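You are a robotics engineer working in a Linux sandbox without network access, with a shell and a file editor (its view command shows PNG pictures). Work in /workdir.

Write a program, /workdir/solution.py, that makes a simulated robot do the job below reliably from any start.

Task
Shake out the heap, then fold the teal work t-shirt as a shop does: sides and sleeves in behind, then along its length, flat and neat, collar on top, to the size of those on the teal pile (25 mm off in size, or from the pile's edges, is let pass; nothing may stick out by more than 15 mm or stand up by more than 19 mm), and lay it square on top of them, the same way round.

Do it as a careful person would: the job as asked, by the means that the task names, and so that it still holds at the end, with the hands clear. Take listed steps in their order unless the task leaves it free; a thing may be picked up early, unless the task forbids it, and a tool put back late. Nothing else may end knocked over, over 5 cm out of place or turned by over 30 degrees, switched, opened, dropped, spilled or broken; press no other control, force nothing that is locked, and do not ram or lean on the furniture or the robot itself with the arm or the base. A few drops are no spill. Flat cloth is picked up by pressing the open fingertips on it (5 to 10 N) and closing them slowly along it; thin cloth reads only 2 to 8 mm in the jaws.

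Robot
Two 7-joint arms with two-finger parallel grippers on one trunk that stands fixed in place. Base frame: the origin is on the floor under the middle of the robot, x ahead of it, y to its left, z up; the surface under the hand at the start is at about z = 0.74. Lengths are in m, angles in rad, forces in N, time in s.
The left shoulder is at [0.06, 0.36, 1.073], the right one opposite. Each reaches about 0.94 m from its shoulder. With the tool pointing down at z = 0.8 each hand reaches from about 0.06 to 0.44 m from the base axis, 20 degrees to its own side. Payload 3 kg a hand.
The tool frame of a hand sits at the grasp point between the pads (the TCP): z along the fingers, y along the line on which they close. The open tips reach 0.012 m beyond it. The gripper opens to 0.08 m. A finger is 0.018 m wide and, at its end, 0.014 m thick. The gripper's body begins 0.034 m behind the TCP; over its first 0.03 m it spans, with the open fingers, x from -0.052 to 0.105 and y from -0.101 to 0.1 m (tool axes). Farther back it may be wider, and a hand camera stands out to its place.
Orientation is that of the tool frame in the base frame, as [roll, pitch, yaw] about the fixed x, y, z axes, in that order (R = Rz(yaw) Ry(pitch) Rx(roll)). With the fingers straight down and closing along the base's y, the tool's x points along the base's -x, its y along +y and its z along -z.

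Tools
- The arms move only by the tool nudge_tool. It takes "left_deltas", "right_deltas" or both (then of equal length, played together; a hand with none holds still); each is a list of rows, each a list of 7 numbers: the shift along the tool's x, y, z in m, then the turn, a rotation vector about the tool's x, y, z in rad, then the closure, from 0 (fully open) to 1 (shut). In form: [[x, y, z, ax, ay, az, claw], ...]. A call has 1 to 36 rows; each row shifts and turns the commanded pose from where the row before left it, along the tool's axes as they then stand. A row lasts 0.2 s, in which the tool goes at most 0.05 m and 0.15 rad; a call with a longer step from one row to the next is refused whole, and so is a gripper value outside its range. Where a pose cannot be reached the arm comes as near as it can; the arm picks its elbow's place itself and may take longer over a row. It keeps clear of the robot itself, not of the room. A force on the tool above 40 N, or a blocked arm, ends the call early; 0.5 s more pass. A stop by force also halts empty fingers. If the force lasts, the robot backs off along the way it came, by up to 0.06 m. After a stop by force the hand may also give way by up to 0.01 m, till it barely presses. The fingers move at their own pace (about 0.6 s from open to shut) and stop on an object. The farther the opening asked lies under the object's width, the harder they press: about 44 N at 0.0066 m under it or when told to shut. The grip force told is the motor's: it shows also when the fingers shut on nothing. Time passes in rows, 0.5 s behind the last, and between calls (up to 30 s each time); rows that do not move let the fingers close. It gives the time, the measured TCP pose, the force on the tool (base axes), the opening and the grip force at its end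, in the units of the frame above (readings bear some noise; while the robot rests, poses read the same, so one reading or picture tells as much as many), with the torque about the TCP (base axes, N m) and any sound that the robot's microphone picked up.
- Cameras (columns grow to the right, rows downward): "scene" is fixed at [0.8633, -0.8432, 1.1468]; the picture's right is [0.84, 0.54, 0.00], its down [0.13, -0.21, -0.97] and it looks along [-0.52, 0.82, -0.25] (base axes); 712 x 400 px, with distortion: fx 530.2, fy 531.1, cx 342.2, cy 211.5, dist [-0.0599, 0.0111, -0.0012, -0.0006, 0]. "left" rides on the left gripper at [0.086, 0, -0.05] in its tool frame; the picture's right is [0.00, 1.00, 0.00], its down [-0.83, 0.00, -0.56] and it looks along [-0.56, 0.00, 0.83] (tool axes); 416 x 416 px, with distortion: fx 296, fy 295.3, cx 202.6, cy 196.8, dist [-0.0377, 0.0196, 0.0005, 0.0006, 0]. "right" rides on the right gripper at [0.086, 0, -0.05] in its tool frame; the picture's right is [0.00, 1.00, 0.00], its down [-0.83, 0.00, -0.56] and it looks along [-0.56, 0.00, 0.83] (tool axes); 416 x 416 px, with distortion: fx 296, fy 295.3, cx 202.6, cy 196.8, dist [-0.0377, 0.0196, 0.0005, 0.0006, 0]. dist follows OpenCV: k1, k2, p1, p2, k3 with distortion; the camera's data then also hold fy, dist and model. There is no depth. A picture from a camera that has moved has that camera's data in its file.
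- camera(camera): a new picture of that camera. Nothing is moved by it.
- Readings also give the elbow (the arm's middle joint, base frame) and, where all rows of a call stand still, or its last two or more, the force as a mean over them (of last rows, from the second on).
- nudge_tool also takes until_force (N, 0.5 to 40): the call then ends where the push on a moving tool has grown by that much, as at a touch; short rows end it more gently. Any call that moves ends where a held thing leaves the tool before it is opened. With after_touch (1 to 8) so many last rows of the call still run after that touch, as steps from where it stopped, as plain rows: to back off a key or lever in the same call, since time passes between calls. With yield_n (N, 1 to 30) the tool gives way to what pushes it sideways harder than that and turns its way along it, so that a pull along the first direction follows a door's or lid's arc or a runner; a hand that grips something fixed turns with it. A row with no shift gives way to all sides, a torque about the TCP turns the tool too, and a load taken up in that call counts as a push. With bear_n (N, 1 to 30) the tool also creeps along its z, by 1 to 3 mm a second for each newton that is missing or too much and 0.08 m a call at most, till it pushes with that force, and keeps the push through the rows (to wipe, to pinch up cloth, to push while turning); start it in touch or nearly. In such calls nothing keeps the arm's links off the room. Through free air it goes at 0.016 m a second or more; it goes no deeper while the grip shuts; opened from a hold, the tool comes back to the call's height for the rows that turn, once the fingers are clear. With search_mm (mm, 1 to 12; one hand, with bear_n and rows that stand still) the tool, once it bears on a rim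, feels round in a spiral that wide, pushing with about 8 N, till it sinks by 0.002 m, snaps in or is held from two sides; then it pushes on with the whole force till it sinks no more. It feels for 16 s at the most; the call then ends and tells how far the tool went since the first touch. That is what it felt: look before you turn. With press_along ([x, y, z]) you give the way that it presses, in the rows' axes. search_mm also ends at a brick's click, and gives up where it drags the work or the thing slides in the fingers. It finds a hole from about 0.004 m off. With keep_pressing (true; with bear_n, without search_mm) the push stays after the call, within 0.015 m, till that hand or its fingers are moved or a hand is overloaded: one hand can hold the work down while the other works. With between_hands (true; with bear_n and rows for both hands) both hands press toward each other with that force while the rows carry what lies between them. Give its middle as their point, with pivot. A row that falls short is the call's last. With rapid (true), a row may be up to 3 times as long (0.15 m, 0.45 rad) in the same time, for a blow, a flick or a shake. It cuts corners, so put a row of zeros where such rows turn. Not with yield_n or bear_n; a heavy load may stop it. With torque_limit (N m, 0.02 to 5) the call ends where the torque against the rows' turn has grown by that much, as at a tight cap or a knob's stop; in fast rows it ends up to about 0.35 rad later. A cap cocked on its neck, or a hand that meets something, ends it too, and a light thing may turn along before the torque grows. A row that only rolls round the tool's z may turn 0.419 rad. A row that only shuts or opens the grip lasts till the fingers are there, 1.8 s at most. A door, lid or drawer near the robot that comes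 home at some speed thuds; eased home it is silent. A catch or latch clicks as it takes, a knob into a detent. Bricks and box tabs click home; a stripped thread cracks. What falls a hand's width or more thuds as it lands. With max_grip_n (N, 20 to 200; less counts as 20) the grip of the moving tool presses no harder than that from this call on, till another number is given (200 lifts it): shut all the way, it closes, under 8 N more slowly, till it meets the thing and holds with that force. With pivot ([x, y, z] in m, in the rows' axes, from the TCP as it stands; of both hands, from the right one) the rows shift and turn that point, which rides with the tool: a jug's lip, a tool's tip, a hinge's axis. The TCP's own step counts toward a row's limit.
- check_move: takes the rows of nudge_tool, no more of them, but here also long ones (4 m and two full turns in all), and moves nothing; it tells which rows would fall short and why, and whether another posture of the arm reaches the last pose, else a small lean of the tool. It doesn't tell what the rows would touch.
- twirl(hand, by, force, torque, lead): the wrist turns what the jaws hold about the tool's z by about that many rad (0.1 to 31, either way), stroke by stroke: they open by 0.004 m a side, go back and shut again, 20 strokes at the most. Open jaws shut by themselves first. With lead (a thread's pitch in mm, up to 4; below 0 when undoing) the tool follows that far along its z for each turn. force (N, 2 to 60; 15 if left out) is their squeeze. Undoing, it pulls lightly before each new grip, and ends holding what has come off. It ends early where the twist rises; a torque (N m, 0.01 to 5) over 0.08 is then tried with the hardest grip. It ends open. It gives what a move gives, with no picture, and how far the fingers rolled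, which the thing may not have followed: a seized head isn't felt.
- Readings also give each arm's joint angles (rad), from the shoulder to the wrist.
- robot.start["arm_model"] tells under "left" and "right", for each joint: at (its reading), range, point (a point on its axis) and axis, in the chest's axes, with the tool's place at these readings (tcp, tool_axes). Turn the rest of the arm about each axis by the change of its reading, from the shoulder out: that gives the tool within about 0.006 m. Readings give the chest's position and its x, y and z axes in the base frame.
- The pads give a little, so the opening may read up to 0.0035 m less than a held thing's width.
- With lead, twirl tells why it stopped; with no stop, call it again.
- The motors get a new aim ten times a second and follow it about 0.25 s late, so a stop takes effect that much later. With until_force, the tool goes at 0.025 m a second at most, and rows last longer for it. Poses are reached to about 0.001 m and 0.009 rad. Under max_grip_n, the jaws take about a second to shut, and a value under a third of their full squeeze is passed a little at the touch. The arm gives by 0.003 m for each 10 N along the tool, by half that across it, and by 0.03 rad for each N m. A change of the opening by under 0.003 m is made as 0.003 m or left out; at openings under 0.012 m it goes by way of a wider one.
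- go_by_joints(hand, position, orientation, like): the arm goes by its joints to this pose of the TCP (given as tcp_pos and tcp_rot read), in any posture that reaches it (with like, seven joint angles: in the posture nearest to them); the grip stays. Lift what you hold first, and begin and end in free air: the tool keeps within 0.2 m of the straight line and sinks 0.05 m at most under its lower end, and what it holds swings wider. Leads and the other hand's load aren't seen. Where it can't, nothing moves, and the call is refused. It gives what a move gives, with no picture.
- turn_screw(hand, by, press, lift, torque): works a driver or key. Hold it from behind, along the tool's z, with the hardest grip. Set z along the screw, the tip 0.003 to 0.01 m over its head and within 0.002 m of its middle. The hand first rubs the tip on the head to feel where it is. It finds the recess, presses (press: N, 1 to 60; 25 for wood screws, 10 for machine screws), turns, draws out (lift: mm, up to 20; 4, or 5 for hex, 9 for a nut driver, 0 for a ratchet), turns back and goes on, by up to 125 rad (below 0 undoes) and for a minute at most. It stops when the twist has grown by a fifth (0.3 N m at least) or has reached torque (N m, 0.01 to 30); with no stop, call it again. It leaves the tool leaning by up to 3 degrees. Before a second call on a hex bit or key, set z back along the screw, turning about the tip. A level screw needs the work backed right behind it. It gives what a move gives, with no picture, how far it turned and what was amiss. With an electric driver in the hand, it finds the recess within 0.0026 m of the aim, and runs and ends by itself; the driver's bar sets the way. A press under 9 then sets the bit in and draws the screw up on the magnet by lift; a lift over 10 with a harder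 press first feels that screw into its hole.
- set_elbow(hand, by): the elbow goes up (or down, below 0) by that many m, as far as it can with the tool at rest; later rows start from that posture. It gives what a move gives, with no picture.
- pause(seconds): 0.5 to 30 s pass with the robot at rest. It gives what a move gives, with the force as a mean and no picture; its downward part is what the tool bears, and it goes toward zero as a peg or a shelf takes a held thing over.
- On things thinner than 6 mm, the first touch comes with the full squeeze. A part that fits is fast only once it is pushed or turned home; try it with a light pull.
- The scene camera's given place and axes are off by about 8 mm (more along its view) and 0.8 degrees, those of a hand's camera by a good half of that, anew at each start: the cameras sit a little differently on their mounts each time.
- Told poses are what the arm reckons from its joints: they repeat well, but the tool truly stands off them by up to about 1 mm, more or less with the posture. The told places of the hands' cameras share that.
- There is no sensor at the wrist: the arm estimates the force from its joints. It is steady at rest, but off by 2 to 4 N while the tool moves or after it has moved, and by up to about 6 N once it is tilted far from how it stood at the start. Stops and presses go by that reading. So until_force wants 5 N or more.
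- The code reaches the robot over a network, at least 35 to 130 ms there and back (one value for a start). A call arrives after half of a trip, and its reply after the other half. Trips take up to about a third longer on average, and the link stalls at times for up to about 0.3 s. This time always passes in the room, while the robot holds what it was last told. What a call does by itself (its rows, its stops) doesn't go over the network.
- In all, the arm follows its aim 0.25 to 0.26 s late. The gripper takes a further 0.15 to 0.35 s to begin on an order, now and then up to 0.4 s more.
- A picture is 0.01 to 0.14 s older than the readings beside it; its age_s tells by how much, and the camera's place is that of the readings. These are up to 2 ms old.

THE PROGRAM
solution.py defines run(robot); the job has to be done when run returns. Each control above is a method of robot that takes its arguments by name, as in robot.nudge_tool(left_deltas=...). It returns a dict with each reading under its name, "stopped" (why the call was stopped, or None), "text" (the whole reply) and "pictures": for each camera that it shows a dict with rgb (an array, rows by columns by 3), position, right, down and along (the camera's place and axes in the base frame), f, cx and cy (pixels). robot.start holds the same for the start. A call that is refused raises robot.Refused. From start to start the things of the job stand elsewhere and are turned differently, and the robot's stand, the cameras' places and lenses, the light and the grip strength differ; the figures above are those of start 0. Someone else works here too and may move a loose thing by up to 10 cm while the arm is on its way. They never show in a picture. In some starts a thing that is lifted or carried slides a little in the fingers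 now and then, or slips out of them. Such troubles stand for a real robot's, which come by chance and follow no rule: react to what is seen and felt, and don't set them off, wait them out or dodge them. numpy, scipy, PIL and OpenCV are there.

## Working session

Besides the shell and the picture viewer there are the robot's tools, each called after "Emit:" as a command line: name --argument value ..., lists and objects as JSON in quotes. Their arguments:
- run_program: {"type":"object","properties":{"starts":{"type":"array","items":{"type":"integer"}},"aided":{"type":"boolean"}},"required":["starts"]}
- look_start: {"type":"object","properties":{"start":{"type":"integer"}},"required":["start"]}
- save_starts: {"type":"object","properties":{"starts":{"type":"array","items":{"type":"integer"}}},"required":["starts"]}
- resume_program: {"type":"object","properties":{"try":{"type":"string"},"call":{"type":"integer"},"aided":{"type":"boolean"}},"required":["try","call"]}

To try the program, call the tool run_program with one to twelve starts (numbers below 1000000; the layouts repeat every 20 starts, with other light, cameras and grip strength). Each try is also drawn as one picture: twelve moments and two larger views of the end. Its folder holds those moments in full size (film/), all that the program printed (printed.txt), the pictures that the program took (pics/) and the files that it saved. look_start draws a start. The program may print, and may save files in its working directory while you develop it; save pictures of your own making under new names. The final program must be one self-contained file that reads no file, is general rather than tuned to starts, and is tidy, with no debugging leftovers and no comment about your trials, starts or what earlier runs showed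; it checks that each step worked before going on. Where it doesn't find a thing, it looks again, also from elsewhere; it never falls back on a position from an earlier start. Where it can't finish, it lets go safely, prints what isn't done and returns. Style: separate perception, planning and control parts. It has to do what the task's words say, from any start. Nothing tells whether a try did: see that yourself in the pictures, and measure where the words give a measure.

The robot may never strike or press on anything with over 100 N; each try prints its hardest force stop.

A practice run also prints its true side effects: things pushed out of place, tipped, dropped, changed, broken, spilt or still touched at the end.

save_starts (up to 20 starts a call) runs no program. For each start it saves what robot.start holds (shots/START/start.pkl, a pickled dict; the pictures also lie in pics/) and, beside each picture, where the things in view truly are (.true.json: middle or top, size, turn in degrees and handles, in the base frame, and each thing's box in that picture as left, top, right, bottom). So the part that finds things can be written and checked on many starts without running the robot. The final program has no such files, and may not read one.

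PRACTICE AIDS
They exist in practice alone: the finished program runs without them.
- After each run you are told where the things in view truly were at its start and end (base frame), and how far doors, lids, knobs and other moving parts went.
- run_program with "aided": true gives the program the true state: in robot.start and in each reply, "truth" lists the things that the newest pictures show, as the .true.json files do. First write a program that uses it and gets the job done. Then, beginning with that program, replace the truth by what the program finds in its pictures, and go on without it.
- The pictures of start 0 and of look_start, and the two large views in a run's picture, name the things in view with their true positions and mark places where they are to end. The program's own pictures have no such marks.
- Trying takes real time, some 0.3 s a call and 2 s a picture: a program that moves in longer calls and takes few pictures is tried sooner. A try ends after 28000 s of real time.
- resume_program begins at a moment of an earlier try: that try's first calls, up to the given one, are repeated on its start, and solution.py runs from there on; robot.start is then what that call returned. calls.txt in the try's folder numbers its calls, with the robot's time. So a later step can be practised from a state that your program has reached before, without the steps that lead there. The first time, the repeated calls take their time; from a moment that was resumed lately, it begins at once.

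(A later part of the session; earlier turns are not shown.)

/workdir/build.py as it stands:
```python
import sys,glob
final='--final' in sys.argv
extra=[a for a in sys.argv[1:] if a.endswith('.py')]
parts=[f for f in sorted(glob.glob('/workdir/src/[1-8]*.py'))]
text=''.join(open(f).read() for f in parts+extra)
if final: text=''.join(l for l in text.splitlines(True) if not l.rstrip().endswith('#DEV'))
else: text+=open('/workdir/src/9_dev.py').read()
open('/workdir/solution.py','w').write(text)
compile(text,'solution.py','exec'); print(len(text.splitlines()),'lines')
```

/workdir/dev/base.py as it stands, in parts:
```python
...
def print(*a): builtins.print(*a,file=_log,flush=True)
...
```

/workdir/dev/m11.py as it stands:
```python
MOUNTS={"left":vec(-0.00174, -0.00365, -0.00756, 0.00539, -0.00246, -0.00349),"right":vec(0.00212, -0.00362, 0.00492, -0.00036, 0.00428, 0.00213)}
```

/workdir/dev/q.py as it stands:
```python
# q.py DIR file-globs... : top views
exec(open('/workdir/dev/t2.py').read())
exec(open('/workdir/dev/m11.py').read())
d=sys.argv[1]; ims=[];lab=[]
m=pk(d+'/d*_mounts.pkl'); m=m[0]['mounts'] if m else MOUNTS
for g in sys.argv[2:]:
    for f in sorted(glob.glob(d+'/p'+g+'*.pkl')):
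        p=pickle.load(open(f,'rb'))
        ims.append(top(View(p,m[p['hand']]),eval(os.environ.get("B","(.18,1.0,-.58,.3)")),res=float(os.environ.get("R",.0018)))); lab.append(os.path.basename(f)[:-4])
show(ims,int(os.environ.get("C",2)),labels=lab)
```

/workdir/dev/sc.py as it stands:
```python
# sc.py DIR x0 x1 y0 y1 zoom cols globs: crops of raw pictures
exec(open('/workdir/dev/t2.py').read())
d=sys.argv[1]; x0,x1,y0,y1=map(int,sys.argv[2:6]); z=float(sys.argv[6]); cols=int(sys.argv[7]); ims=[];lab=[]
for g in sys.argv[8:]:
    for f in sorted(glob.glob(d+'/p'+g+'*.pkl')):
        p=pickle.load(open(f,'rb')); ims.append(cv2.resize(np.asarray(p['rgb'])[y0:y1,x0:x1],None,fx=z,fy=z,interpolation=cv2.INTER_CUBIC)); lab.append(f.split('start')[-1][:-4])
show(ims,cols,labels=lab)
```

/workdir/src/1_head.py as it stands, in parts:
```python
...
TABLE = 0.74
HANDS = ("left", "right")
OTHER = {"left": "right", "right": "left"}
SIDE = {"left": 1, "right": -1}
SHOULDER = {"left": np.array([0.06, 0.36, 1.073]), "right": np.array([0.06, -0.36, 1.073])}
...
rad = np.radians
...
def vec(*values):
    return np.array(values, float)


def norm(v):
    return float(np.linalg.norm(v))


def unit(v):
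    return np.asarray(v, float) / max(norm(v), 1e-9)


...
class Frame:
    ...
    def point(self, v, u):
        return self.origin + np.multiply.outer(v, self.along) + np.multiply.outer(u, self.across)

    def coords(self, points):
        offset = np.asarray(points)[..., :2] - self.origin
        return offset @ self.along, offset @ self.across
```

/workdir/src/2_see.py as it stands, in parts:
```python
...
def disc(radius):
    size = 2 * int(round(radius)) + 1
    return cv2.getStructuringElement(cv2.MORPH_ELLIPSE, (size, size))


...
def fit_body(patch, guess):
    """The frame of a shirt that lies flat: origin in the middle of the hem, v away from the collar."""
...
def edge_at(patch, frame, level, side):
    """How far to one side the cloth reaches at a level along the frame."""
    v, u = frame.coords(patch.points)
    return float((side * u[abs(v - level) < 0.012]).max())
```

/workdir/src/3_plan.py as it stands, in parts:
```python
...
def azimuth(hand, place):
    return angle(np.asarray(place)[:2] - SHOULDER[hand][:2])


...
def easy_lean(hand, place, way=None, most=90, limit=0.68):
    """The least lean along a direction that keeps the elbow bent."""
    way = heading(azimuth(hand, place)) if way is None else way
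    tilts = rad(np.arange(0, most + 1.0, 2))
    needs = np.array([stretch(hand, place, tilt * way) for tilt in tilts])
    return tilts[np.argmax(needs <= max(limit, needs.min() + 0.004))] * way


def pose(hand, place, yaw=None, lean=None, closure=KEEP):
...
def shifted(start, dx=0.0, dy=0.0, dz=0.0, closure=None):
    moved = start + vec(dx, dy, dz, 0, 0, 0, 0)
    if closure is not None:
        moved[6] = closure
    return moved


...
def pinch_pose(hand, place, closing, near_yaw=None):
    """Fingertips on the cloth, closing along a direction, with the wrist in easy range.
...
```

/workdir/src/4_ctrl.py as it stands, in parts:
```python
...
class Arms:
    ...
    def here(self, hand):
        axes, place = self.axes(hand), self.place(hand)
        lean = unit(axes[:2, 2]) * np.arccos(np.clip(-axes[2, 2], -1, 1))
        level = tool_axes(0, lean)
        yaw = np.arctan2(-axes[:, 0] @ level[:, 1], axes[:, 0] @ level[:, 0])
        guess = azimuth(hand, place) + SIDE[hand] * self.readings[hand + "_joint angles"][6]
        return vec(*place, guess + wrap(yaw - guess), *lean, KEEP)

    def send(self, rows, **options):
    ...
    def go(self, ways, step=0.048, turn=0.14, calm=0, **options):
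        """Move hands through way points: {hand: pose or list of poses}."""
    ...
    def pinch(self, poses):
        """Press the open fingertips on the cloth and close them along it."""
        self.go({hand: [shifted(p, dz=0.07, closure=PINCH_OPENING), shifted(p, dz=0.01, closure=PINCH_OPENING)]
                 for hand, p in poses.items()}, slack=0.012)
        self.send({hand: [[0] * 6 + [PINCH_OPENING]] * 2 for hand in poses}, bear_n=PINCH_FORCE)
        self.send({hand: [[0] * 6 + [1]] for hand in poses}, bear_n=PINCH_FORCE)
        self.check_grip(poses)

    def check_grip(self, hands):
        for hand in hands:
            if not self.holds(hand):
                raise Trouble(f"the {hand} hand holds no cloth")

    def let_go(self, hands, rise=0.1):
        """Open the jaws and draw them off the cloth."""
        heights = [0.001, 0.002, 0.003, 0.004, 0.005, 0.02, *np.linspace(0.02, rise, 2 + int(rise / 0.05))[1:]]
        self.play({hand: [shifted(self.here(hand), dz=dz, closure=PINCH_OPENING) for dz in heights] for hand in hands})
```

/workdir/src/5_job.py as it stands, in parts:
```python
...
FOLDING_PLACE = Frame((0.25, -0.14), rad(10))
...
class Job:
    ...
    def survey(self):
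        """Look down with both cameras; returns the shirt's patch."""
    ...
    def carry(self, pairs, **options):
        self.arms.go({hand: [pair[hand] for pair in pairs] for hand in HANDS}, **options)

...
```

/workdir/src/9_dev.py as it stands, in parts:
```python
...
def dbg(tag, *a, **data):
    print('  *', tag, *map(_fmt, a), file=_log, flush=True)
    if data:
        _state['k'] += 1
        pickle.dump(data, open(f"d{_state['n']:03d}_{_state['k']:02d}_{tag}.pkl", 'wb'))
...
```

View /workdir/dev/v.png

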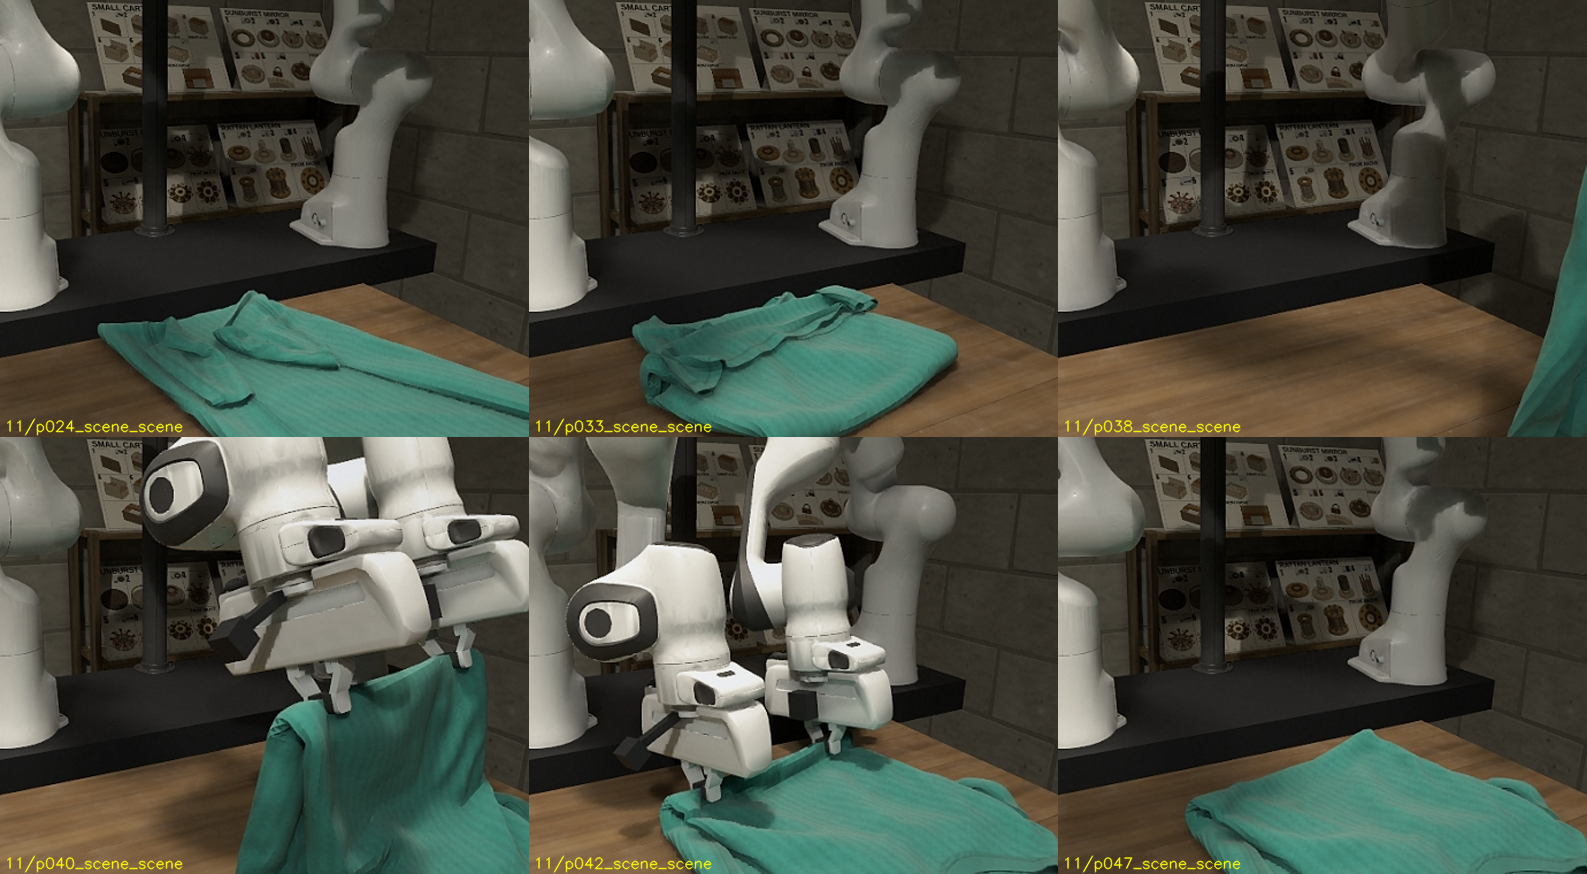

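```bash
cd /workdir; cat > dev/x3.py <<'EOF'
def fold_over(self, moves, rise=0.6, land=0.03, sweep=0.04):
    """moves: hand -> (grip, landing)"""
    arms = self.arms
    arms.pinch({hand: pinch_pose(hand, grip, landing - grip) for hand, (grip, landing) in moves.items()})
    ways = {}
    for hand, (grip, landing) in moves.items():
        start = arms.here(hand); reach = norm(landing - grip) / 2
        ways[hand] = []
        for t in np.linspace(0, np.pi, 9)[1:]:
            xy = grip + (landing - grip) * (1 - np.cos(t)) / 2
            z = TABLE + 0.017 + (land - 0.017) * t / np.pi + rise * reach * np.sin(t)
            ways[hand].append(pose(hand, vec(*xy, z), start[3]))
    arms.go(ways, step=0.04)
    arms.check_grip(moves)
    self.release({hand: unit(landing - grip) for hand, (grip, landing) in moves.items()}, sweep)
Job.fold_over = fold_over
def release(self, ways, sweep):
    arms = self.arms
    arms.send({hand: [[0] * 6 + [0.7]] for hand in ways})
    arms.go({hand: [shifted(arms.here(hand), *(sweep * way), 0.002), shifted(arms.here(hand), *(sweep * way), 0.1)] for hand, way in ways.items()}, step=0.03)
Job.release = release

def scene(job):
    job.arms.robot.camera(camera='scene')

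def run(robot):
    job = Job(robot); job.arms.mounts = MOUNTS; arms = job.arms
    try:
        shirt = job.survey()
        body = fit_body(shirt, FOLDING_PLACE)
        dbg('body', body.origin, np.degrees(body.turn), body.length, body.width)
        half = 0.142
        def edges(): dbg('edges', [[round(edge_at(shirt, body, v, side), 3) for v in np.arange(-0.55, 0, 0.05)] for side in (1, -1)])
        def sleeve(side, shirt):
            v, u = body.coords(shirt.points)
            ok = (shirt.points[:, 0] > 0.29) & (shirt.points[:, 1] < 0.17)
            score = np.where(ok, side * u - 8 * (v + 0.49) ** 2, -1); k = np.argmax(score)
            v, u = v[k], edge_at(shirt, body, v[k], side) - 0.015
            to = 2 * half - u + 0.028
            return body.point(v, side * u), body.point(v - 0.12 * (u - to), side * to)
        for hand in HANDS:
            moves = {hand: sleeve(SIDE[hand], shirt)}
            dbg('moves', moves, marks=[p for m in moves.values() for p in m])
            job.fold_over(moves)
            shirt = job.survey(); edges()
        for hand in HANDS:
            side = SIDE[hand]; edge = edge_at(shirt, body, -0.08, side)
            if edge > half + 0.005:
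                free = 2 * edge - body.width / 2 + 0.02
                job.fold_over({hand: (body.point(-0.08, side * (free + 0.012)), body.point(-0.08, side * (free + 0.012 - 2 * (edge - half + 0.005))))}, rise=0.3)
                shirt = job.survey(); edges()
        scene(job)
        moves = {hand: (body.point(-0.06, SIDE[hand] * 0.115), body.point(-0.64 + 0.06 + 0.028, SIDE[hand] * 0.115)) for hand in HANDS}
        job.fold_over(moves, rise=0.6, land=0.045, sweep=0.02)
        shirt = job.survey(); scene(job)
        v, u = body.coords(shirt.points); end = np.median([v[abs(u - k) < 0.01].max() for k in np.linspace(-0.1, 0.1, 11)])
        us = {hand: SIDE[hand] * (edge_at(shirt, body, end - 0.03, SIDE[hand]) - 0.018) for hand in HANDS}
        dbg('fold', end, us)
        arms.pinch({hand: pinch_pose(hand, body.point(end - 0.012, us[hand]), body.along) for hand in HANDS})
        yaws = {hand: arms.here(hand)[3] for hand in HANDS}
        def held(v, z, lean=0):
            return {hand: pose(hand, vec(*body.point(v, us[hand] + 0.003 * SIDE[hand]), z), yaws[hand], rad(lean) * body.along) for hand in HANDS}
        job.carry([held(end - 0.03, TABLE + 0.1), held(end - 0.12, TABLE + 0.3), held(end - 0.15, TABLE + 0.45)], calm=5)
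        scene(job)
        job.carry([held(-0.16, TABLE + 0.45, 20)], calm=5)
        job.carry([held(-0.16, TABLE + 0.39, 20), held(-0.22, TABLE + 0.33, 20), held(-0.33, TABLE + 0.22, 20)], step=0.03)
        scene(job)
        job.carry([held(-0.5, TABLE + 0.06, 20), held(-0.53, TABLE + 0.035, 10)], step=0.03)
        arms.let_go(HANDS)
        job.survey(); scene(job)
        arms.go({hand: [shifted(held(-0.52, TABLE + 0.12)[hand], closure=0.4), held(-0.52, TABLE + 0.03)[hand]] for hand in HANDS})
        arms.send({hand: [[0] * 6 + [0.4]] * 3 for hand in HANDS}, bear_n=10)
        arms.go({hand: held(-0.52, TABLE + 0.12)[hand] for hand in HANDS})
        job.survey(); scene(job)
    except Trouble as trouble:
        print("Not done:", trouble)
EOF
python3 build.py dev/m11.py dev/x3.py
```

```text
859 lines
```

Emit:
resume_program --try "012_start11" --call 55 --aided true

```text
start 11: the program ran to its end; ended at 165 s after 24 calls; force stops 0; side effects: work tee is still touched; picture: runs/015_start11/film.png
truly, at the start (base frame, m): teal work t-shirt middle [0.519, -0.235, 0.781], its own corners (two of the hem, then the upper outer ends) [[0.424, -0.248, 0.749], [0.527, -0.213, 0.741], [0.433, -0.342, 0.748], [0.444, -0.171, 0.741]], the middle of its top edge [0.625, -0.269, 0.744], 12% lying open; folded teal t-shirt middle [0.489, -0.74, 0.778], turned -83.0 degrees; folded teal t-shirt middle [0.494, -0.74, 0.758], turned -86.0 degrees; laundry board middle [0.49, -0.745, 0.744], turned -84.0 degrees
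truly, at the end (base frame, m): teal work t-shirt middle [0.508, -0.119, 0.747], its own corners (two of the hem, then the upper outer ends) [[0.751, 0.18, 0.741], [0.864, -0.284, 0.743], [0.322, -0.257, 0.755], [0.326, -0.17, 0.764]], the middle of its top edge [0.246, -0.172, 0.71], 59% lying open
Not done: the left hand holds no cloth
```

```bash
cd /workdir; cat > dev/lg.sh <<'EOF'
grep -v "^    [lr] " $1/log.txt | grep -v "camera right\|pinch<\|\* shirt" | sed "s/'own_corners': //; s/survey<run//" | cut -c1-${2:-230}
EOF
chmod +x dev/lg.sh; dev/lg.sh runs/015_start11; B="(.2,.98,-.42,.22)" R=.0017 C=4 python3 dev/q.py runs/015_start11 '0[1-9]*survey_left'
```

```text
#1  t=125.9 real=1  
#2 camera left {[[0.829, 0.192, 0.74], [0.92, -0.254, 0.742], [0.349, -0.371, 0.741], [0.29, 0.184, 0.758]], 'neck': [0.245, -0.176, 0.711], 'top_z': 0.764, 'lies_open': 0.91}
  * body [ 0.871 -0.031] 12.038 0.677 0.471
  * moves {left: [[0.312 0.182], [ 0.342 -0.156]]}
#7 fold_over<run t=137.2 real=60  
#8 release<fold_over t=138.3 real=68  
#9 release<fold_over t=140.1 real=79  
#10  t=143.1 real=81  
#11 camera left {[[0.752, 0.165, 0.742], [0.919, -0.256, 0.742], [0.349, -0.371, 0.741], [0.33, -0.169, 0.764]], 'neck': [0.245, -0.172, 0.711], 'top_z': 0.772, 'lies_open': 0.72}
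  * edges [[0.141, 0.139, 0.134, 0.130, 0.127, 0.124, 0.121, 0.135, 0.172, 0.204, 0.200], [0.286, 0.269, 0.253, 0.237, 0.237, 0.237, 0.237, 0.235, 0.236, 0.234, 0.232]]
  * moves {right: [[ 0.43  -0.387], [ 0.364 -0.196]]}
#16 fold_over<run t=151.9 real=119  
#17 release<fold_over t=153.0 real=128  
#18 release<fold_over t=154.8 real=139  
#19  t=157.9 real=142  
#20 camera left {[[0.753, 0.165, 0.742], [0.864, -0.285, 0.742], [0.322, -0.257, 0.755], [0.325, -0.171, 0.764]], 'neck': [0.246, -0.172, 0.71], 'top_z': 0.781, 'lies_open': 0.59}
  * edges [[0.141, 0.139, 0.134, 0.131, 0.127, 0.125, 0.122, 0.137, 0.171, 0.202, 0.200], [0.150, 0.145, 0.141, 0.138, 0.146, 0.173, 0.196, 0.212, 0.227, 0.238, 0.240]]
```

View /workdir/dev/v.png

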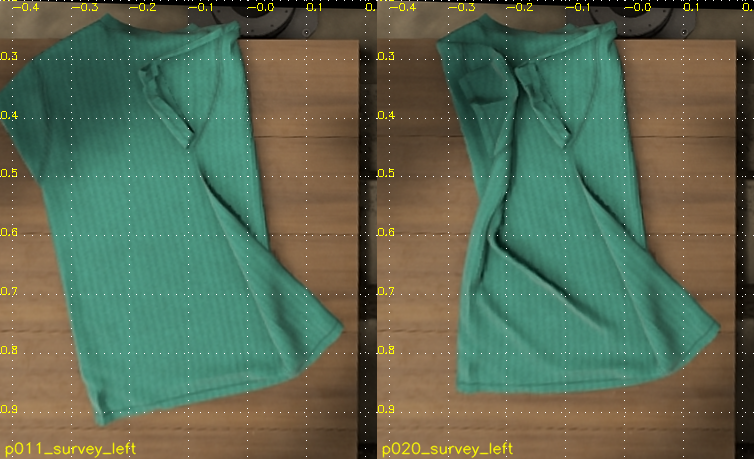

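```bash
cd /workdir; grep -A2 "^#27\|^#36\|^#6 \|^#16 " runs/014_start11/log.txt | cut -c1-120; python3 - <<'EOF'
s=open('dev/x3.py').read()
s=s.replace('''def fold_over(self, moves, rise=0.6, land=0.03, sweep=0.04):''','''def fold_over(self, moves, rise=0.6, land=0.03, sweep=0.04, pinch=True):''')
s=s.replace("    arms.pinch({hand: pinch_pose(hand, grip, landing - grip) for","    if pinch: arms.pinch({hand: pinch_pose(hand, grip, landing - grip) for")
s=s.replace("ways[hand].append(pose(hand, vec(*xy, z), start[3]))","ways[hand].append(pose(hand, vec(*xy, z), start[3], start[4:6]))")
s=s.replace("body.point(v - 0.12 * (u - to), side * to)","body.point(v + 0.005, side * to)")
s=s.replace('''        for hand in HANDS:
            moves = {hand: sleeve''','''        hems = {}
        for hand in HANDS:
            u = edge_at(shirt, body, -0.03, SIDE[hand]) - 0.02
            hems[hand] = (body.point(-0.028, SIDE[hand] * u), body.point(-0.028, SIDE[hand] * (2 * 0.134 - u + 0.028)))
        arms.pinch({hand: pinch_pose(hand, hems[hand][0], body.across, body.turn + np.pi) for hand in HANDS})
        for hand in HANDS:
            job.fold_over({hand: hems[hand]}, rise=0.9, sweep=0.025, pinch=False)
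            if hand == 'left': arms.go({hand: pose(hand, vec(0.6, 0.2, 1.0))})
        shirt = job.survey(); edges()
        for hand in HANDS:
            moves = {hand: sleeve''')
a=s.index("        for hand in HANDS:\n            side = SIDE[hand]; edge"); b=s.index("        scene(job)\n        moves")
s=s[:a]+s[b:]
open('dev/x4.py','w').write(s)
EOF
python3 build.py dev/m11.py dev/x4.py
```

```text
#6 pinch<fold_over t=135.1 real=37  
    l p=[0.311 0.18  0.757] F=[0.5, -0.4, 6.6] w=0.0034 q=[0.7, 0.3, 0.1, 2.9, 0.9, -0.0, -3.0]
#7 fold_over<run t=138.9 real=66  
--
#16 pinch<fold_over t=155.3 real=132  
    r p=[ 0.43  -0.385  0.758] F=[0.9, -0.6, 6.2] w=0.0034 q=[-0.0, 0.3, -0.0, 2.8, 0.1, 0.1, -0.3]
#17 fold_over<run t=157.5 real=151  
--
#27 pinch<fold_over t=177.4 real=244  
    l p=[0.768 0.067 0.755] F=[-0.2, 1.0, 6.9] w=0.0046 q=[0.7, 1.2, -0.5, 1.0, 0.6, 1.0, -1.2] 
    r p=[ 0.816 -0.16   0.755] F=[-0.3, -0.8, 6.8] w=0.0042 q=[0.3, 1.2, -0.0, 0.9, 0.0, 1.0, -1.5]
--
#36 pinch<run t=195.1 real=347  
    l p=[0.526 0.007 0.761] F=[1.2, 0.3, 6.8] w=0.0069 q=[1.2, 0.7, -0.5, 2.0, 0.7, 0.6, -1.2] 
    r p=[ 0.573 -0.207  0.762] F=[0.0, 0.2, 7.4] w=0.0072 q=[0.2, 0.6, 0.1, 2.2, -0.2, 0.4, -1.4]
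862 lines
```

Emit:
resume_program --try "012_start11" --call 55 --aided true

```text
start 11: the program ran to its end; ended at 142 s after 7 calls; force stops 0; side effects: work tee is still touched; picture: runs/016_start11/film.png
truly, at the start (base frame, m): teal work t-shirt middle [0.519, -0.235, 0.781], its own corners (two of the hem, then the upper outer ends) [[0.424, -0.248, 0.749], [0.527, -0.213, 0.741], [0.433, -0.342, 0.748], [0.444, -0.171, 0.741]], the middle of its top edge [0.625, -0.269, 0.744], 12% lying open; folded teal t-shirt middle [0.489, -0.74, 0.778], turned -83.0 degrees; folded teal t-shirt middle [0.494, -0.74, 0.758], turned -86.0 degrees; laundry board middle [0.49, -0.745, 0.744], turned -84.0 degrees
truly, at the end (base frame, m): teal work t-shirt middle [0.527, -0.109, 0.745], its own corners (two of the hem, then the upper outer ends) [[0.844, 0.094, 0.805], [0.918, -0.24, 0.741], [0.349, -0.37, 0.741], [0.32, 0.189, 0.759]], the middle of its top edge [0.244, -0.169, 0.716], 85% lying open; dark timber middle [1.307, -0.343, 0.785], turned -88.0 degrees
Not done: the left hand did not get to its place
```

```bash
cd /workdir; dev/lg.sh runs/016_start11 | grep -v "release<\|carry<"; B="(.2,.98,-.42,.22)" R=.0017 C=3 python3 dev/q.py runs/016_start11 '0[1-9]*survey_left'
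```

```text
#1  t=125.9 real=1  
#2 camera left {[[0.829, 0.192, 0.74], [0.92, -0.254, 0.742], [0.349, -0.371, 0.741], [0.29, 0.184, 0.758]], 'neck': [0.245, -0.176, 0.711], 'top_z': 0.764, 'lies_open': 0.91}
  * body [ 0.871 -0.031] 12.038 0.677 0.471
#7 fold_over<run t=141.5 real=82  
  * SHORT left 0.062 [ 0.827  0.043  0.77  -2.931  0.005 -0.005  1.   ]Traceback (most recent call last):
  File "/workdir/dev/q.py", line 10, in <module>
    show(ims,int(os.environ.get("C",2)),labels=lab)
    ~~~~^^^^^^^^^^^^^^^^^^^^^^^^^^^^^^^^^^^^^^^^^^^
  File "<string>", line 10, in show
ValueError: max() iterable argument is empty
```

View /workdir/dev/v.png

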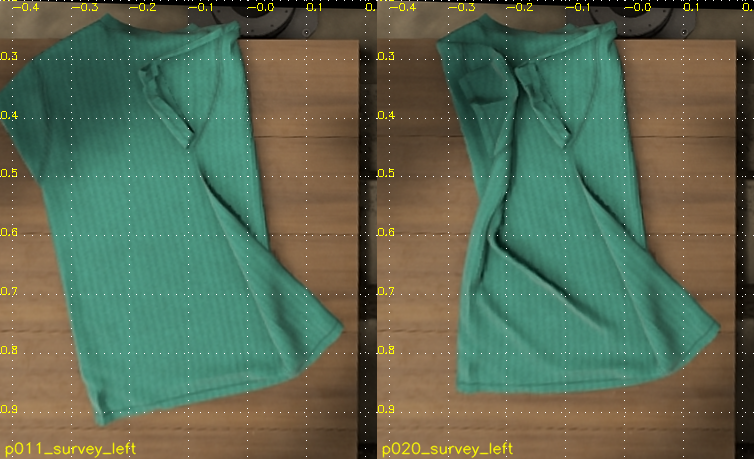

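```bash
cd /workdir; sed -n 7,30p runs/016_start11/log.txt | cut -c1-150; sed -i 's/start\[3\], start\[4:6\]))/start[3], easy_lean(hand, vec(*xy, z), most=34, limit=0.70)))/' dev/x4.py; python3 build.py dev/m11.py dev/x4.py
```

```text
  * body [ 0.871 -0.031] 12.038 0.677 0.471
#4 pinch<run t=132.2 real=12  
    l p=[0.798 0.173 0.762] F=[0.5, -1.3, 0.7] w=0.0498 q=[0.3, 1.1, -0.1, 1.1, 0.1, 0.9, -2.7] 
    r p=[ 0.887 -0.236  0.763] F=[3.6, -0.7, -0.2] w=0.0512 q=[0.1, 1.3, 0.2, 1.0, -0.2, 0.6, -3.0]
#5 pinch<run t=134.0 real=25  
    l p=[0.798 0.173 0.758] F=[1.0, 0.6, 1.5] w=0.0498 q=[0.3, 1.1, -0.1, 1.1, 0.1, 0.9, -2.7] 
    r p=[ 0.889 -0.236  0.757] F=[1.2, -0.6, 4.0] w=0.049 q=[0.1, 1.3, 0.2, 0.9, -0.2, 0.6, -3.1]
#6 pinch<run t=139.6 real=67  
    l p=[0.799 0.172 0.755] F=[-0.4, -0.3, 6.8] w=0.0032 q=[0.3, 1.1, -0.1, 1.1, 0.1, 0.9, -2.7] 
    r p=[ 0.891 -0.234  0.757] F=[1.7, 0.9, 6.9] w=0.0043 q=[0.1, 1.3, 0.2, 0.9, -0.2, 0.6, -3.1]
#7 fold_over<run t=141.5 real=82  
    l p=[0.817 0.085 0.816] F=[0.3, 0.4, 0.4] w=0.003 q=[0.4, 1.4, -0.1, 0.5, 0.1, 1.3, -2.6]
  * SHORT left 0.062 [ 0.827  0.043  0.77  -2.931  0.005 -0.005  1.   ]
862 lines
```

Emit:
resume_program --try "012_start11" --call 55 --aided true

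```text
start 11: the program ran to its end; ended at 261 s after 66 calls; force stops 0; side effects: none; picture: runs/017_start11/film.png
truly, at the start (base frame, m): teal work t-shirt middle [0.519, -0.235, 0.781], its own corners (two of the hem, then the upper outer ends) [[0.424, -0.248, 0.749], [0.527, -0.213, 0.741], [0.433, -0.342, 0.748], [0.444, -0.171, 0.741]], the middle of its top edge [0.625, -0.269, 0.744], 12% lying open; folded teal t-shirt middle [0.489, -0.74, 0.778], turned -83.0 degrees; folded teal t-shirt middle [0.494, -0.74, 0.758], turned -86.0 degrees; laundry board middle [0.49, -0.745, 0.744], turned -84.0 degrees
truly, at the end (base frame, m): teal work t-shirt middle [0.482, -0.119, 0.752], its own corners (two of the hem, then the upper outer ends) [[0.601, 0.076, 0.743], [0.679, -0.235, 0.758], [0.588, -0.187, 0.745], [0.493, -0.075, 0.745]], the middle of its top edge [0.643, -0.064, 0.745], 34% lying open
```

```bash
cd /workdir; dev/lg.sh runs/017_start11 | grep -v "release<\|carry<"; B="(.2,.98,-.42,.22)" R=.0017 C=3 python3 dev/q.py runs/017_start11 '0[1-9]*survey_left'
```

```text
#1  t=125.9 real=1  
#2 camera left {[[0.829, 0.192, 0.74], [0.92, -0.254, 0.742], [0.349, -0.371, 0.741], [0.29, 0.184, 0.758]], 'neck': [0.245, -0.176, 0.711], 'top_z': 0.764, 'lies_open': 0.91}
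  * body [ 0.871 -0.031] 12.038 0.677 0.471
#7 fold_over<run t=141.8 real=97  
#10 run<run t=148.8 real=165  
#11 fold_over<run t=151.0 real=191  
#14  t=159.2 real=225  
#15 camera left {[[0.856, 0.032, 0.752], [0.877, -0.106, 0.75], [0.362, -0.366, 0.741], [0.335, 0.185, 0.759]], 'neck': [0.241, -0.17, 0.718], 'top_z': 0.772, 'lies_open': 0.74}
  * edges [[0.275, 0.326, 0.326, 0.291, 0.204, 0.190, 0.173, 0.160, 0.145, 0.139, 0.130], [0.283, 0.265, 0.243, 0.218, 0.195, 0.185, 0.171, 0.157, 0.150, 0.146, 0.144]]
  * moves {left: [[0.316 0.169], [ 0.386 -0.133]]}
#20 fold_over<run t=172.3 real=312  
#23  t=180.0 real=347  
#24 camera left {[[0.856, 0.032, 0.753], [0.877, -0.106, 0.75], [0.362, -0.366, 0.741], [0.411, -0.143, 0.766]], 'neck': [0.243, -0.169, 0.718], 'top_z': 0.774, 'lies_open': 0.65}
  * edges [[0.144, 0.150, 0.157, 0.163, 0.165, 0.162, 0.156, 0.153, 0.145, 0.139, 0.131], [0.283, 0.267, 0.242, 0.217, 0.197, 0.185, 0.171, 0.156, 0.151, 0.145, 0.144]]
  * moves {right: [[ 0.418 -0.393], [ 0.379 -0.189]]}
#29 fold_over<run t=189.8 real=422  
#32  t=195.8 real=452  
#33 camera left {[[0.856, 0.032, 0.753], [0.866, -0.101, 0.761], [0.335, -0.205, 0.754], [0.411, -0.143, 0.766]], 'neck': [0.25, -0.171, 0.715], 'top_z': 0.779, 'lies_open': 0.56}
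  * edges [[0.143, 0.150, 0.156, 0.164, 0.165, 0.163, 0.156, 0.153, 0.145, 0.141, 0.130], [0.142, 0.144, 0.150, 0.153, 0.161, 0.166, 0.166, 0.163, 0.157, 0.148, 0.146]]
#35 camera scene {[[0.856, 0.032, 0.753], [0.866, -0.101, 0.761], [0.335, -0.205, 0.754], [0.411, -0.143, 0.766]], 'neck': [0.25, -0.171, 0.715], 'top_z': 0.779, 'lies_open': 0.56}
#39 fold_over<run t=213.6 real=626  
#42  t=223.2 real=677  
#43 camera left {[[0.347, -0.072, 0.771], [0.362, -0.212, 0.787], [0.34, -0.197, 0.749], [0.419, -0.141, 0.763]], 'neck': [0.251, -0.159, 0.722], 'top_z': 0.791, 'lies_open': 0.27}
#45 camera scene {[[0.347, -0.072, 0.771], [0.362, -0.212, 0.787], [0.34, -0.197, 0.749], [0.419, -0.141, 0.763]], 'neck': [0.251, -0.159, 0.722], 'top_z': 0.791, 'lies_open': 0.27}
  * fold -0.340 {left: 0.144, right: -0.150}
#50 camera scene {[[0.343, 0.005, 0.853], [0.428, -0.28, 0.849], [0.409, -0.219, 0.947], [0.381, -0.138, 1.034]], 'neck': [0.406, -0.123, 0.867], 'top_z': 1.195, 'lies_open': 0.07}
#53 camera scene {[[0.633, 0.079, 0.746], [0.714, -0.217, 0.751], [0.615, -0.183, 0.763], [0.524, -0.068, 0.783]], 'neck': [0.682, -0.058, 0.744], 'top_z': 0.969, 'lies_open': 0.17}
#55 let_go<run t=246.7 real=952  
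#56  t=250.2 real=957  
#57 camera left {[[0.601, 0.076, 0.743], [0.68, -0.235, 0.758], [0.588, -0.187, 0.745], [0.493, -0.075, 0.745]], 'neck': [0.643, -0.064, 0.745], 'top_z': 0.781, 'lies_open': 0.34}
#59 camera scene {[[0.601, 0.076, 0.743], [0.68, -0.235, 0.758], [0.588, -0.187, 0.745], [0.493, -0.075, 0.745]], 'neck': [0.643, -0.064, 0.745], 'top_z': 0.781, 'lies_open': 0.34}
#60 run<run t=254.6 real=969  
#61 run<run t=255.8 real=981  
#62 run<run t=257.2 real=992  
#63  t=260.6 real=998  
#64 camera left {[[0.601, 0.076, 0.743], [0.679, -0.235, 0.758], [0.588, -0.187, 0.745], [0.493, -0.075, 0.745]], 'neck': [0.643, -0.064, 0.745], 'top_z': 0.781, 'lies_open': 0.34}
#66 camera scene {[[0.601, 0.076, 0.743], [0.679, -0.235, 0.758], [0.588, -0.187, 0.745], [0.493, -0.075, 0.745]], 'neck': [0.643, -0.064, 0.745], 'top_z': 0.781, 'lies_open': 0.34}
```

View /workdir/dev/v.png

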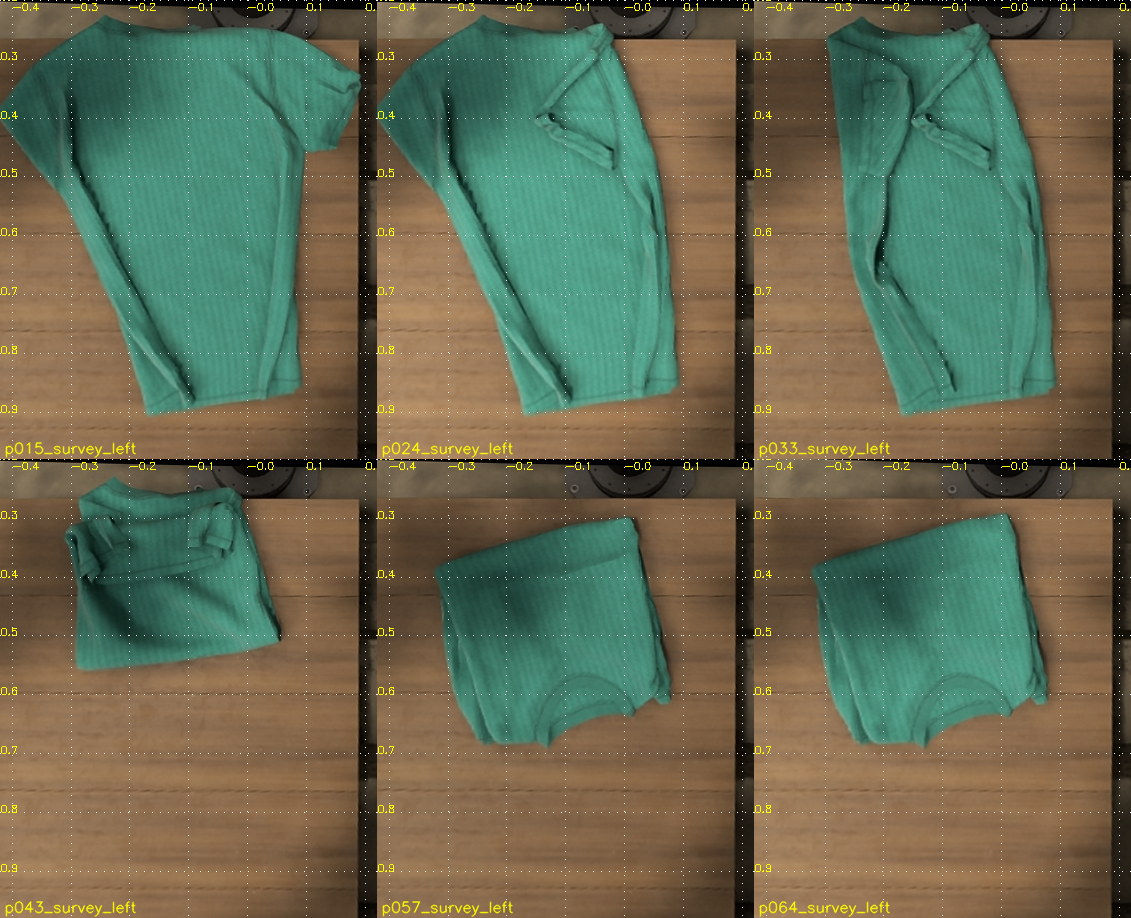

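```bash
cd /workdir; python3 dev/sc.py runs/017_start11 230 660 20 400 1.2 3 '*scene_scene'
```

```text
(no output)
```

View /workdir/dev/v.png

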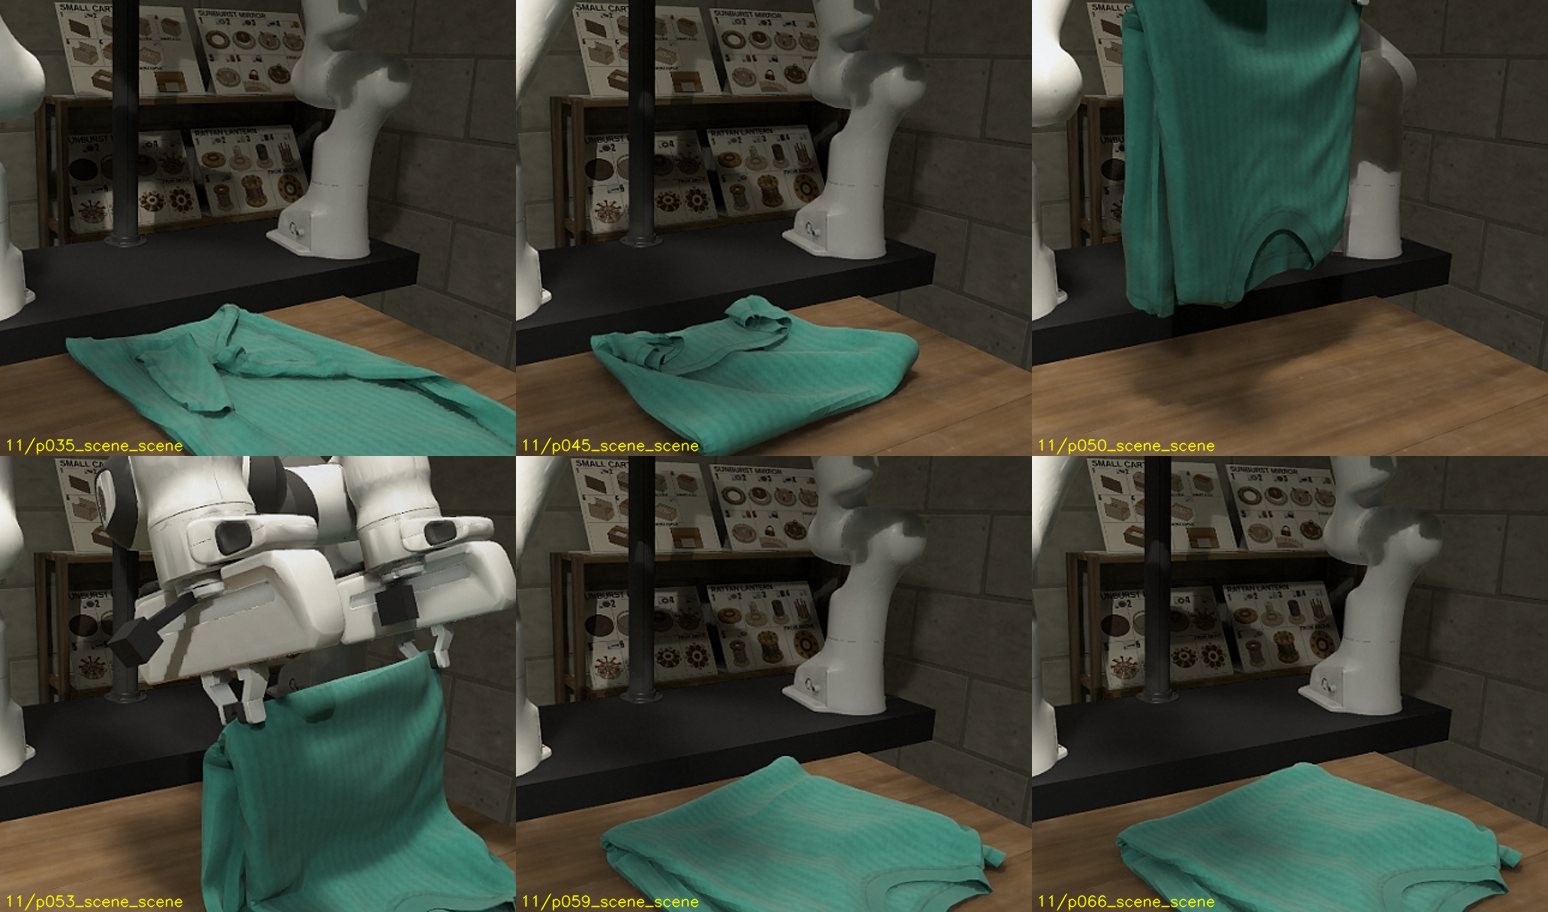

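```bash
cd /workdir; cat > dev/x5.py <<'EOF'
def sleeve_fold(self, hand, body, shirt, half, dv=0.01, rise=0.6, over=0.0, pull=0.0, back=0.05):
    arms, side = self.arms, SIDE[hand]
    v, u = body.coords(shirt.points)
    ok = (shirt.points[:, 0] > 0.29) & (shirt.points[:, 1] < 0.17)
    score = np.where(ok, side * u - 8 * (v + 0.49) ** 2, -1); k = np.argmax(score)
    v, u = v[k], edge_at(shirt, body, v[k], side) - 0.015
    to = 2 * half - u + 0.028
    arms.pinch({hand: pinch_pose(hand, body.point(v, side * u), body.across)})
    yaw = arms.here(hand)[3]
    at = lambda v, u, z: pose(hand, vec(*body.point(v, side * u), TABLE + z), yaw, 0)
    far = to - over; reach = (u - far) / 2
    way = [at(v + dv * min(1, t / 1.5), u + (far - u) * (1 - np.cos(t)) / 2, 0.017 + 0.018 * t / np.pi + rise * reach * np.sin(t)) for t in np.linspace(0, np.pi, 9)[1:]]
    if over: way += [at(v + dv, far + over / 2, 0.035 + back), at(v + dv, to + 0.015, 0.035 + back), at(v + dv, to, 0.03)]
    if pull: way += [at(v + dv - pull, to, 0.03)]
    arms.go({hand: way}, step=0.04)
    arms.check_grip([hand])
    arms.send({hand: [[0] * 6 + [0.7]]})
    arms.go({hand: [shifted(arms.here(hand), *(-side * 0.02 * body.across), 0.004), shifted(arms.here(hand), *(-side * 0.02 * body.across), 0.1)]})
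Job.sleeve_fold = sleeve_fold

def run(robot):
    job = Job(robot); job.arms.mounts = MOUNTS; arms = job.arms
    try:
        shirt = job.survey()
        body = fit_body(shirt, FOLDING_PLACE)
        def edges(): dbg('edges', [[round(edge_at(shirt, body, v, side), 3) for v in np.arange(-0.55, 0, 0.05)] for side in (1, -1)])
        job.sleeve_fold('left', body, shirt, 0.14, dv=0.005, over=0.1)
        shirt = job.survey(); edges()
        job.sleeve_fold('right', body, shirt, 0.135, dv=0.02, rise=0.9, pull=0.04)
        shirt = job.survey(); edges()
    except Trouble as trouble:
        print("Not done:", trouble)
EOF
python3 build.py dev/m11.py dev/x5.py
```

```text
815 lines
```

Emit:
resume_program --try "012_start11" --call 55 --aided true

```text
start 11: the program ran to its end; ended at 167 s after 21 calls; force stops 0; side effects: none; picture: runs/018_start11/film.png
truly, at the start (base frame, m): teal work t-shirt middle [0.519, -0.235, 0.781], its own corners (two of the hem, then the upper outer ends) [[0.424, -0.248, 0.749], [0.527, -0.213, 0.741], [0.433, -0.342, 0.748], [0.444, -0.171, 0.741]], the middle of its top edge [0.625, -0.269, 0.744], 12% lying open; folded teal t-shirt middle [0.489, -0.74, 0.778], turned -83.0 degrees; folded teal t-shirt middle [0.494, -0.74, 0.758], turned -86.0 degrees; laundry board middle [0.49, -0.745, 0.744], turned -84.0 degrees
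truly, at the end (base frame, m): teal work t-shirt middle [0.503, -0.138, 0.749], its own corners (two of the hem, then the upper outer ends) [[0.751, 0.124, 0.742], [0.863, -0.282, 0.742], [0.337, -0.242, 0.776], [0.328, -0.152, 0.764]], the middle of its top edge [0.237, -0.176, 0.696], 48% lying open
```

```bash
cd /workdir; dev/lg.sh runs/018_start11 | grep "camera\|edges"; B="(.2,.98,-.42,.22)" R=.0017 C=3 python3 dev/q.py runs/018_start11 '0[1-9]*survey_left'
```

```text
#2 camera left {[[0.829, 0.192, 0.74], [0.92, -0.254, 0.742], [0.349, -0.371, 0.741], [0.29, 0.184, 0.758]], 'neck': [0.245, -0.176, 0.711], 'top_z': 0.764, 'lies_open': 0.91}
#11 camera left {[[0.765, 0.132, 0.742], [0.918, -0.257, 0.742], [0.349, -0.371, 0.741], [0.364, -0.151, 0.765]], 'neck': [0.239, -0.169, 0.716], 'top_z': 0.78, 'lies_open': 0.66}
  * edges [[0.084, 0.089, 0.093, 0.095, 0.094, 0.096, 0.099, 0.103, 0.124, 0.161, 0.169], [0.285, 0.269, 0.253, 0.237, 0.237, 0.236, 0.235, 0.235, 0.235, 0.236, 0.232]]
#20 camera left {[[0.751, 0.124, 0.742], [0.863, -0.282, 0.742], [0.337, -0.242, 0.776], [0.328, -0.152, 0.764]], 'neck': [0.237, -0.176, 0.696], 'top_z': 0.811, 'lies_open': 0.48}
  * edges [[0.086, 0.089, 0.091, 0.092, 0.094, 0.097, 0.100, 0.102, 0.133, 0.169, 0.145], [0.133, 0.134, 0.136, 0.139, 0.142, 0.144, 0.159, 0.172, 0.201, 0.226, 0.236]]
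```

View /workdir/dev/v.png

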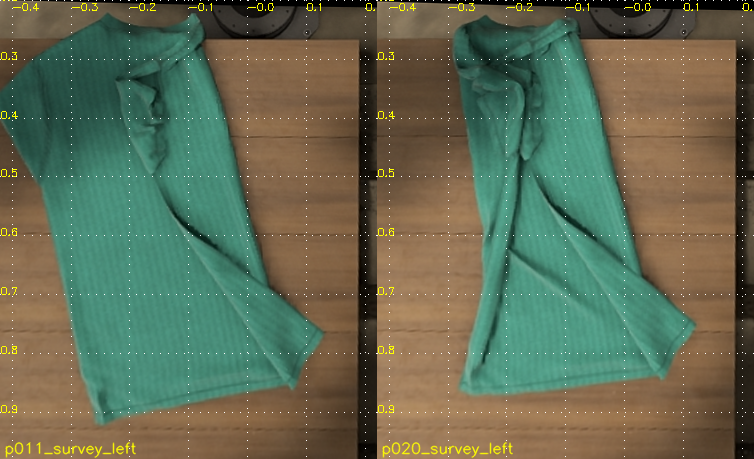

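```bash
cd /workdir; cat > dev/x6.py <<'EOF'
def low_pose(hand, place, most=60):
    """A hand that reaches across under the other arm: the farther out, the flatter."""
    far = norm(place[:2] - SHOULDER[hand][:2])
    return pose(hand, place, azimuth(hand, place) + np.pi, rad(np.clip(150 * (far - 0.35), 0, most)))

def side_fold(self, hand, body, shirt, half):
    arms, side, other = self.arms, SIDE[hand], OTHER[hand]
    v, u = body.coords(shirt.points)
    reach = np.linalg.norm(shirt.points - SHOULDER[other][:2], axis=1)
    deep = cv2.erode(shirt.mask.astype(np.uint8), disc(7))[shirt.mask] > 0
    ok = (shirt.points[:, 0] > 0.3) & (shirt.points[:, 1] < 0.165) & (reach < 0.86) & deep
    k = np.argmax(np.where(ok, side * u - 8 * (v + 0.48) ** 2, -1))
    grips = {other: (v[k], side * u[k]), hand: (-0.028, edge_at(shirt, body, -0.03, side) - 0.02)}
    dbg('grips', grips)
    at = {h: body.point(v, side * u) for h, (v, u) in grips.items()}
    arms.pinch({other: low_pose(other, vec(*at[other], TABLE + 0.012), 30)})
    arms.go({other: [shifted(arms.here(other), dz=0.03), low_pose(other, vec(*body.point(grips[other][0], side * (grips[other][1] - 0.01)), TABLE + 0.055))],
             hand: [pose(hand, vec(*at[hand], 1.0) - vec(0.1, 0, -0.2), body.turn + np.pi)] * 2})
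    arms.pinch({hand: pinch_pose(hand, at[hand], body.across, body.turn + np.pi)})
    yaw = arms.here(hand)[3]
    ways = {h: [] for h in HANDS}
    for t in np.linspace(0, np.pi, 9)[1:]:
        for h, (v, u) in grips.items():
            radius = u - half - 0.014
            place = vec(*body.point(v, side * (u - radius * (1 - np.cos(t)))), TABLE + 0.02 + 0.012 * t / np.pi + 0.85 * radius * np.sin(t))
            if h == other:
                place[2] = max(place[2], TABLE + 0.055 - 0.015 * t / np.pi)
                ways[h].append(low_pose(h, place))
            else:
                ways[h].append(pose(h, place, yaw, easy_lean(h, place, most=34, limit=0.70)))
    arms.go(ways, step=0.04)
    arms.check_grip(HANDS)
    self.release({h: -side * body.across for h in HANDS}, 0.025)
    arms.go({hand: pose(hand, vec(0.65, at[hand][1], 1.2))})
Job.side_fold = side_fold

def run(robot):
    job = Job(robot); job.arms.mounts = MOUNTS; arms = job.arms
    try:
        shirt = job.survey()
        body = fit_body(shirt, FOLDING_PLACE)
        def edges(): dbg('edges', [[round(edge_at(shirt, body, v, side), 3) for v in np.arange(-0.55, 0, 0.05)] for side in (1, -1)])
        for hand in ('right', 'left'):
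            job.side_fold(hand, body, shirt, 0.137)
            shirt = job.survey(); edges()
        scene(job)
    except Trouble as trouble:
        print("Not done:", trouble)
EOF
python3 build.py dev/m11.py dev/x4.py dev/x6.py
```

```text
910 lines
```

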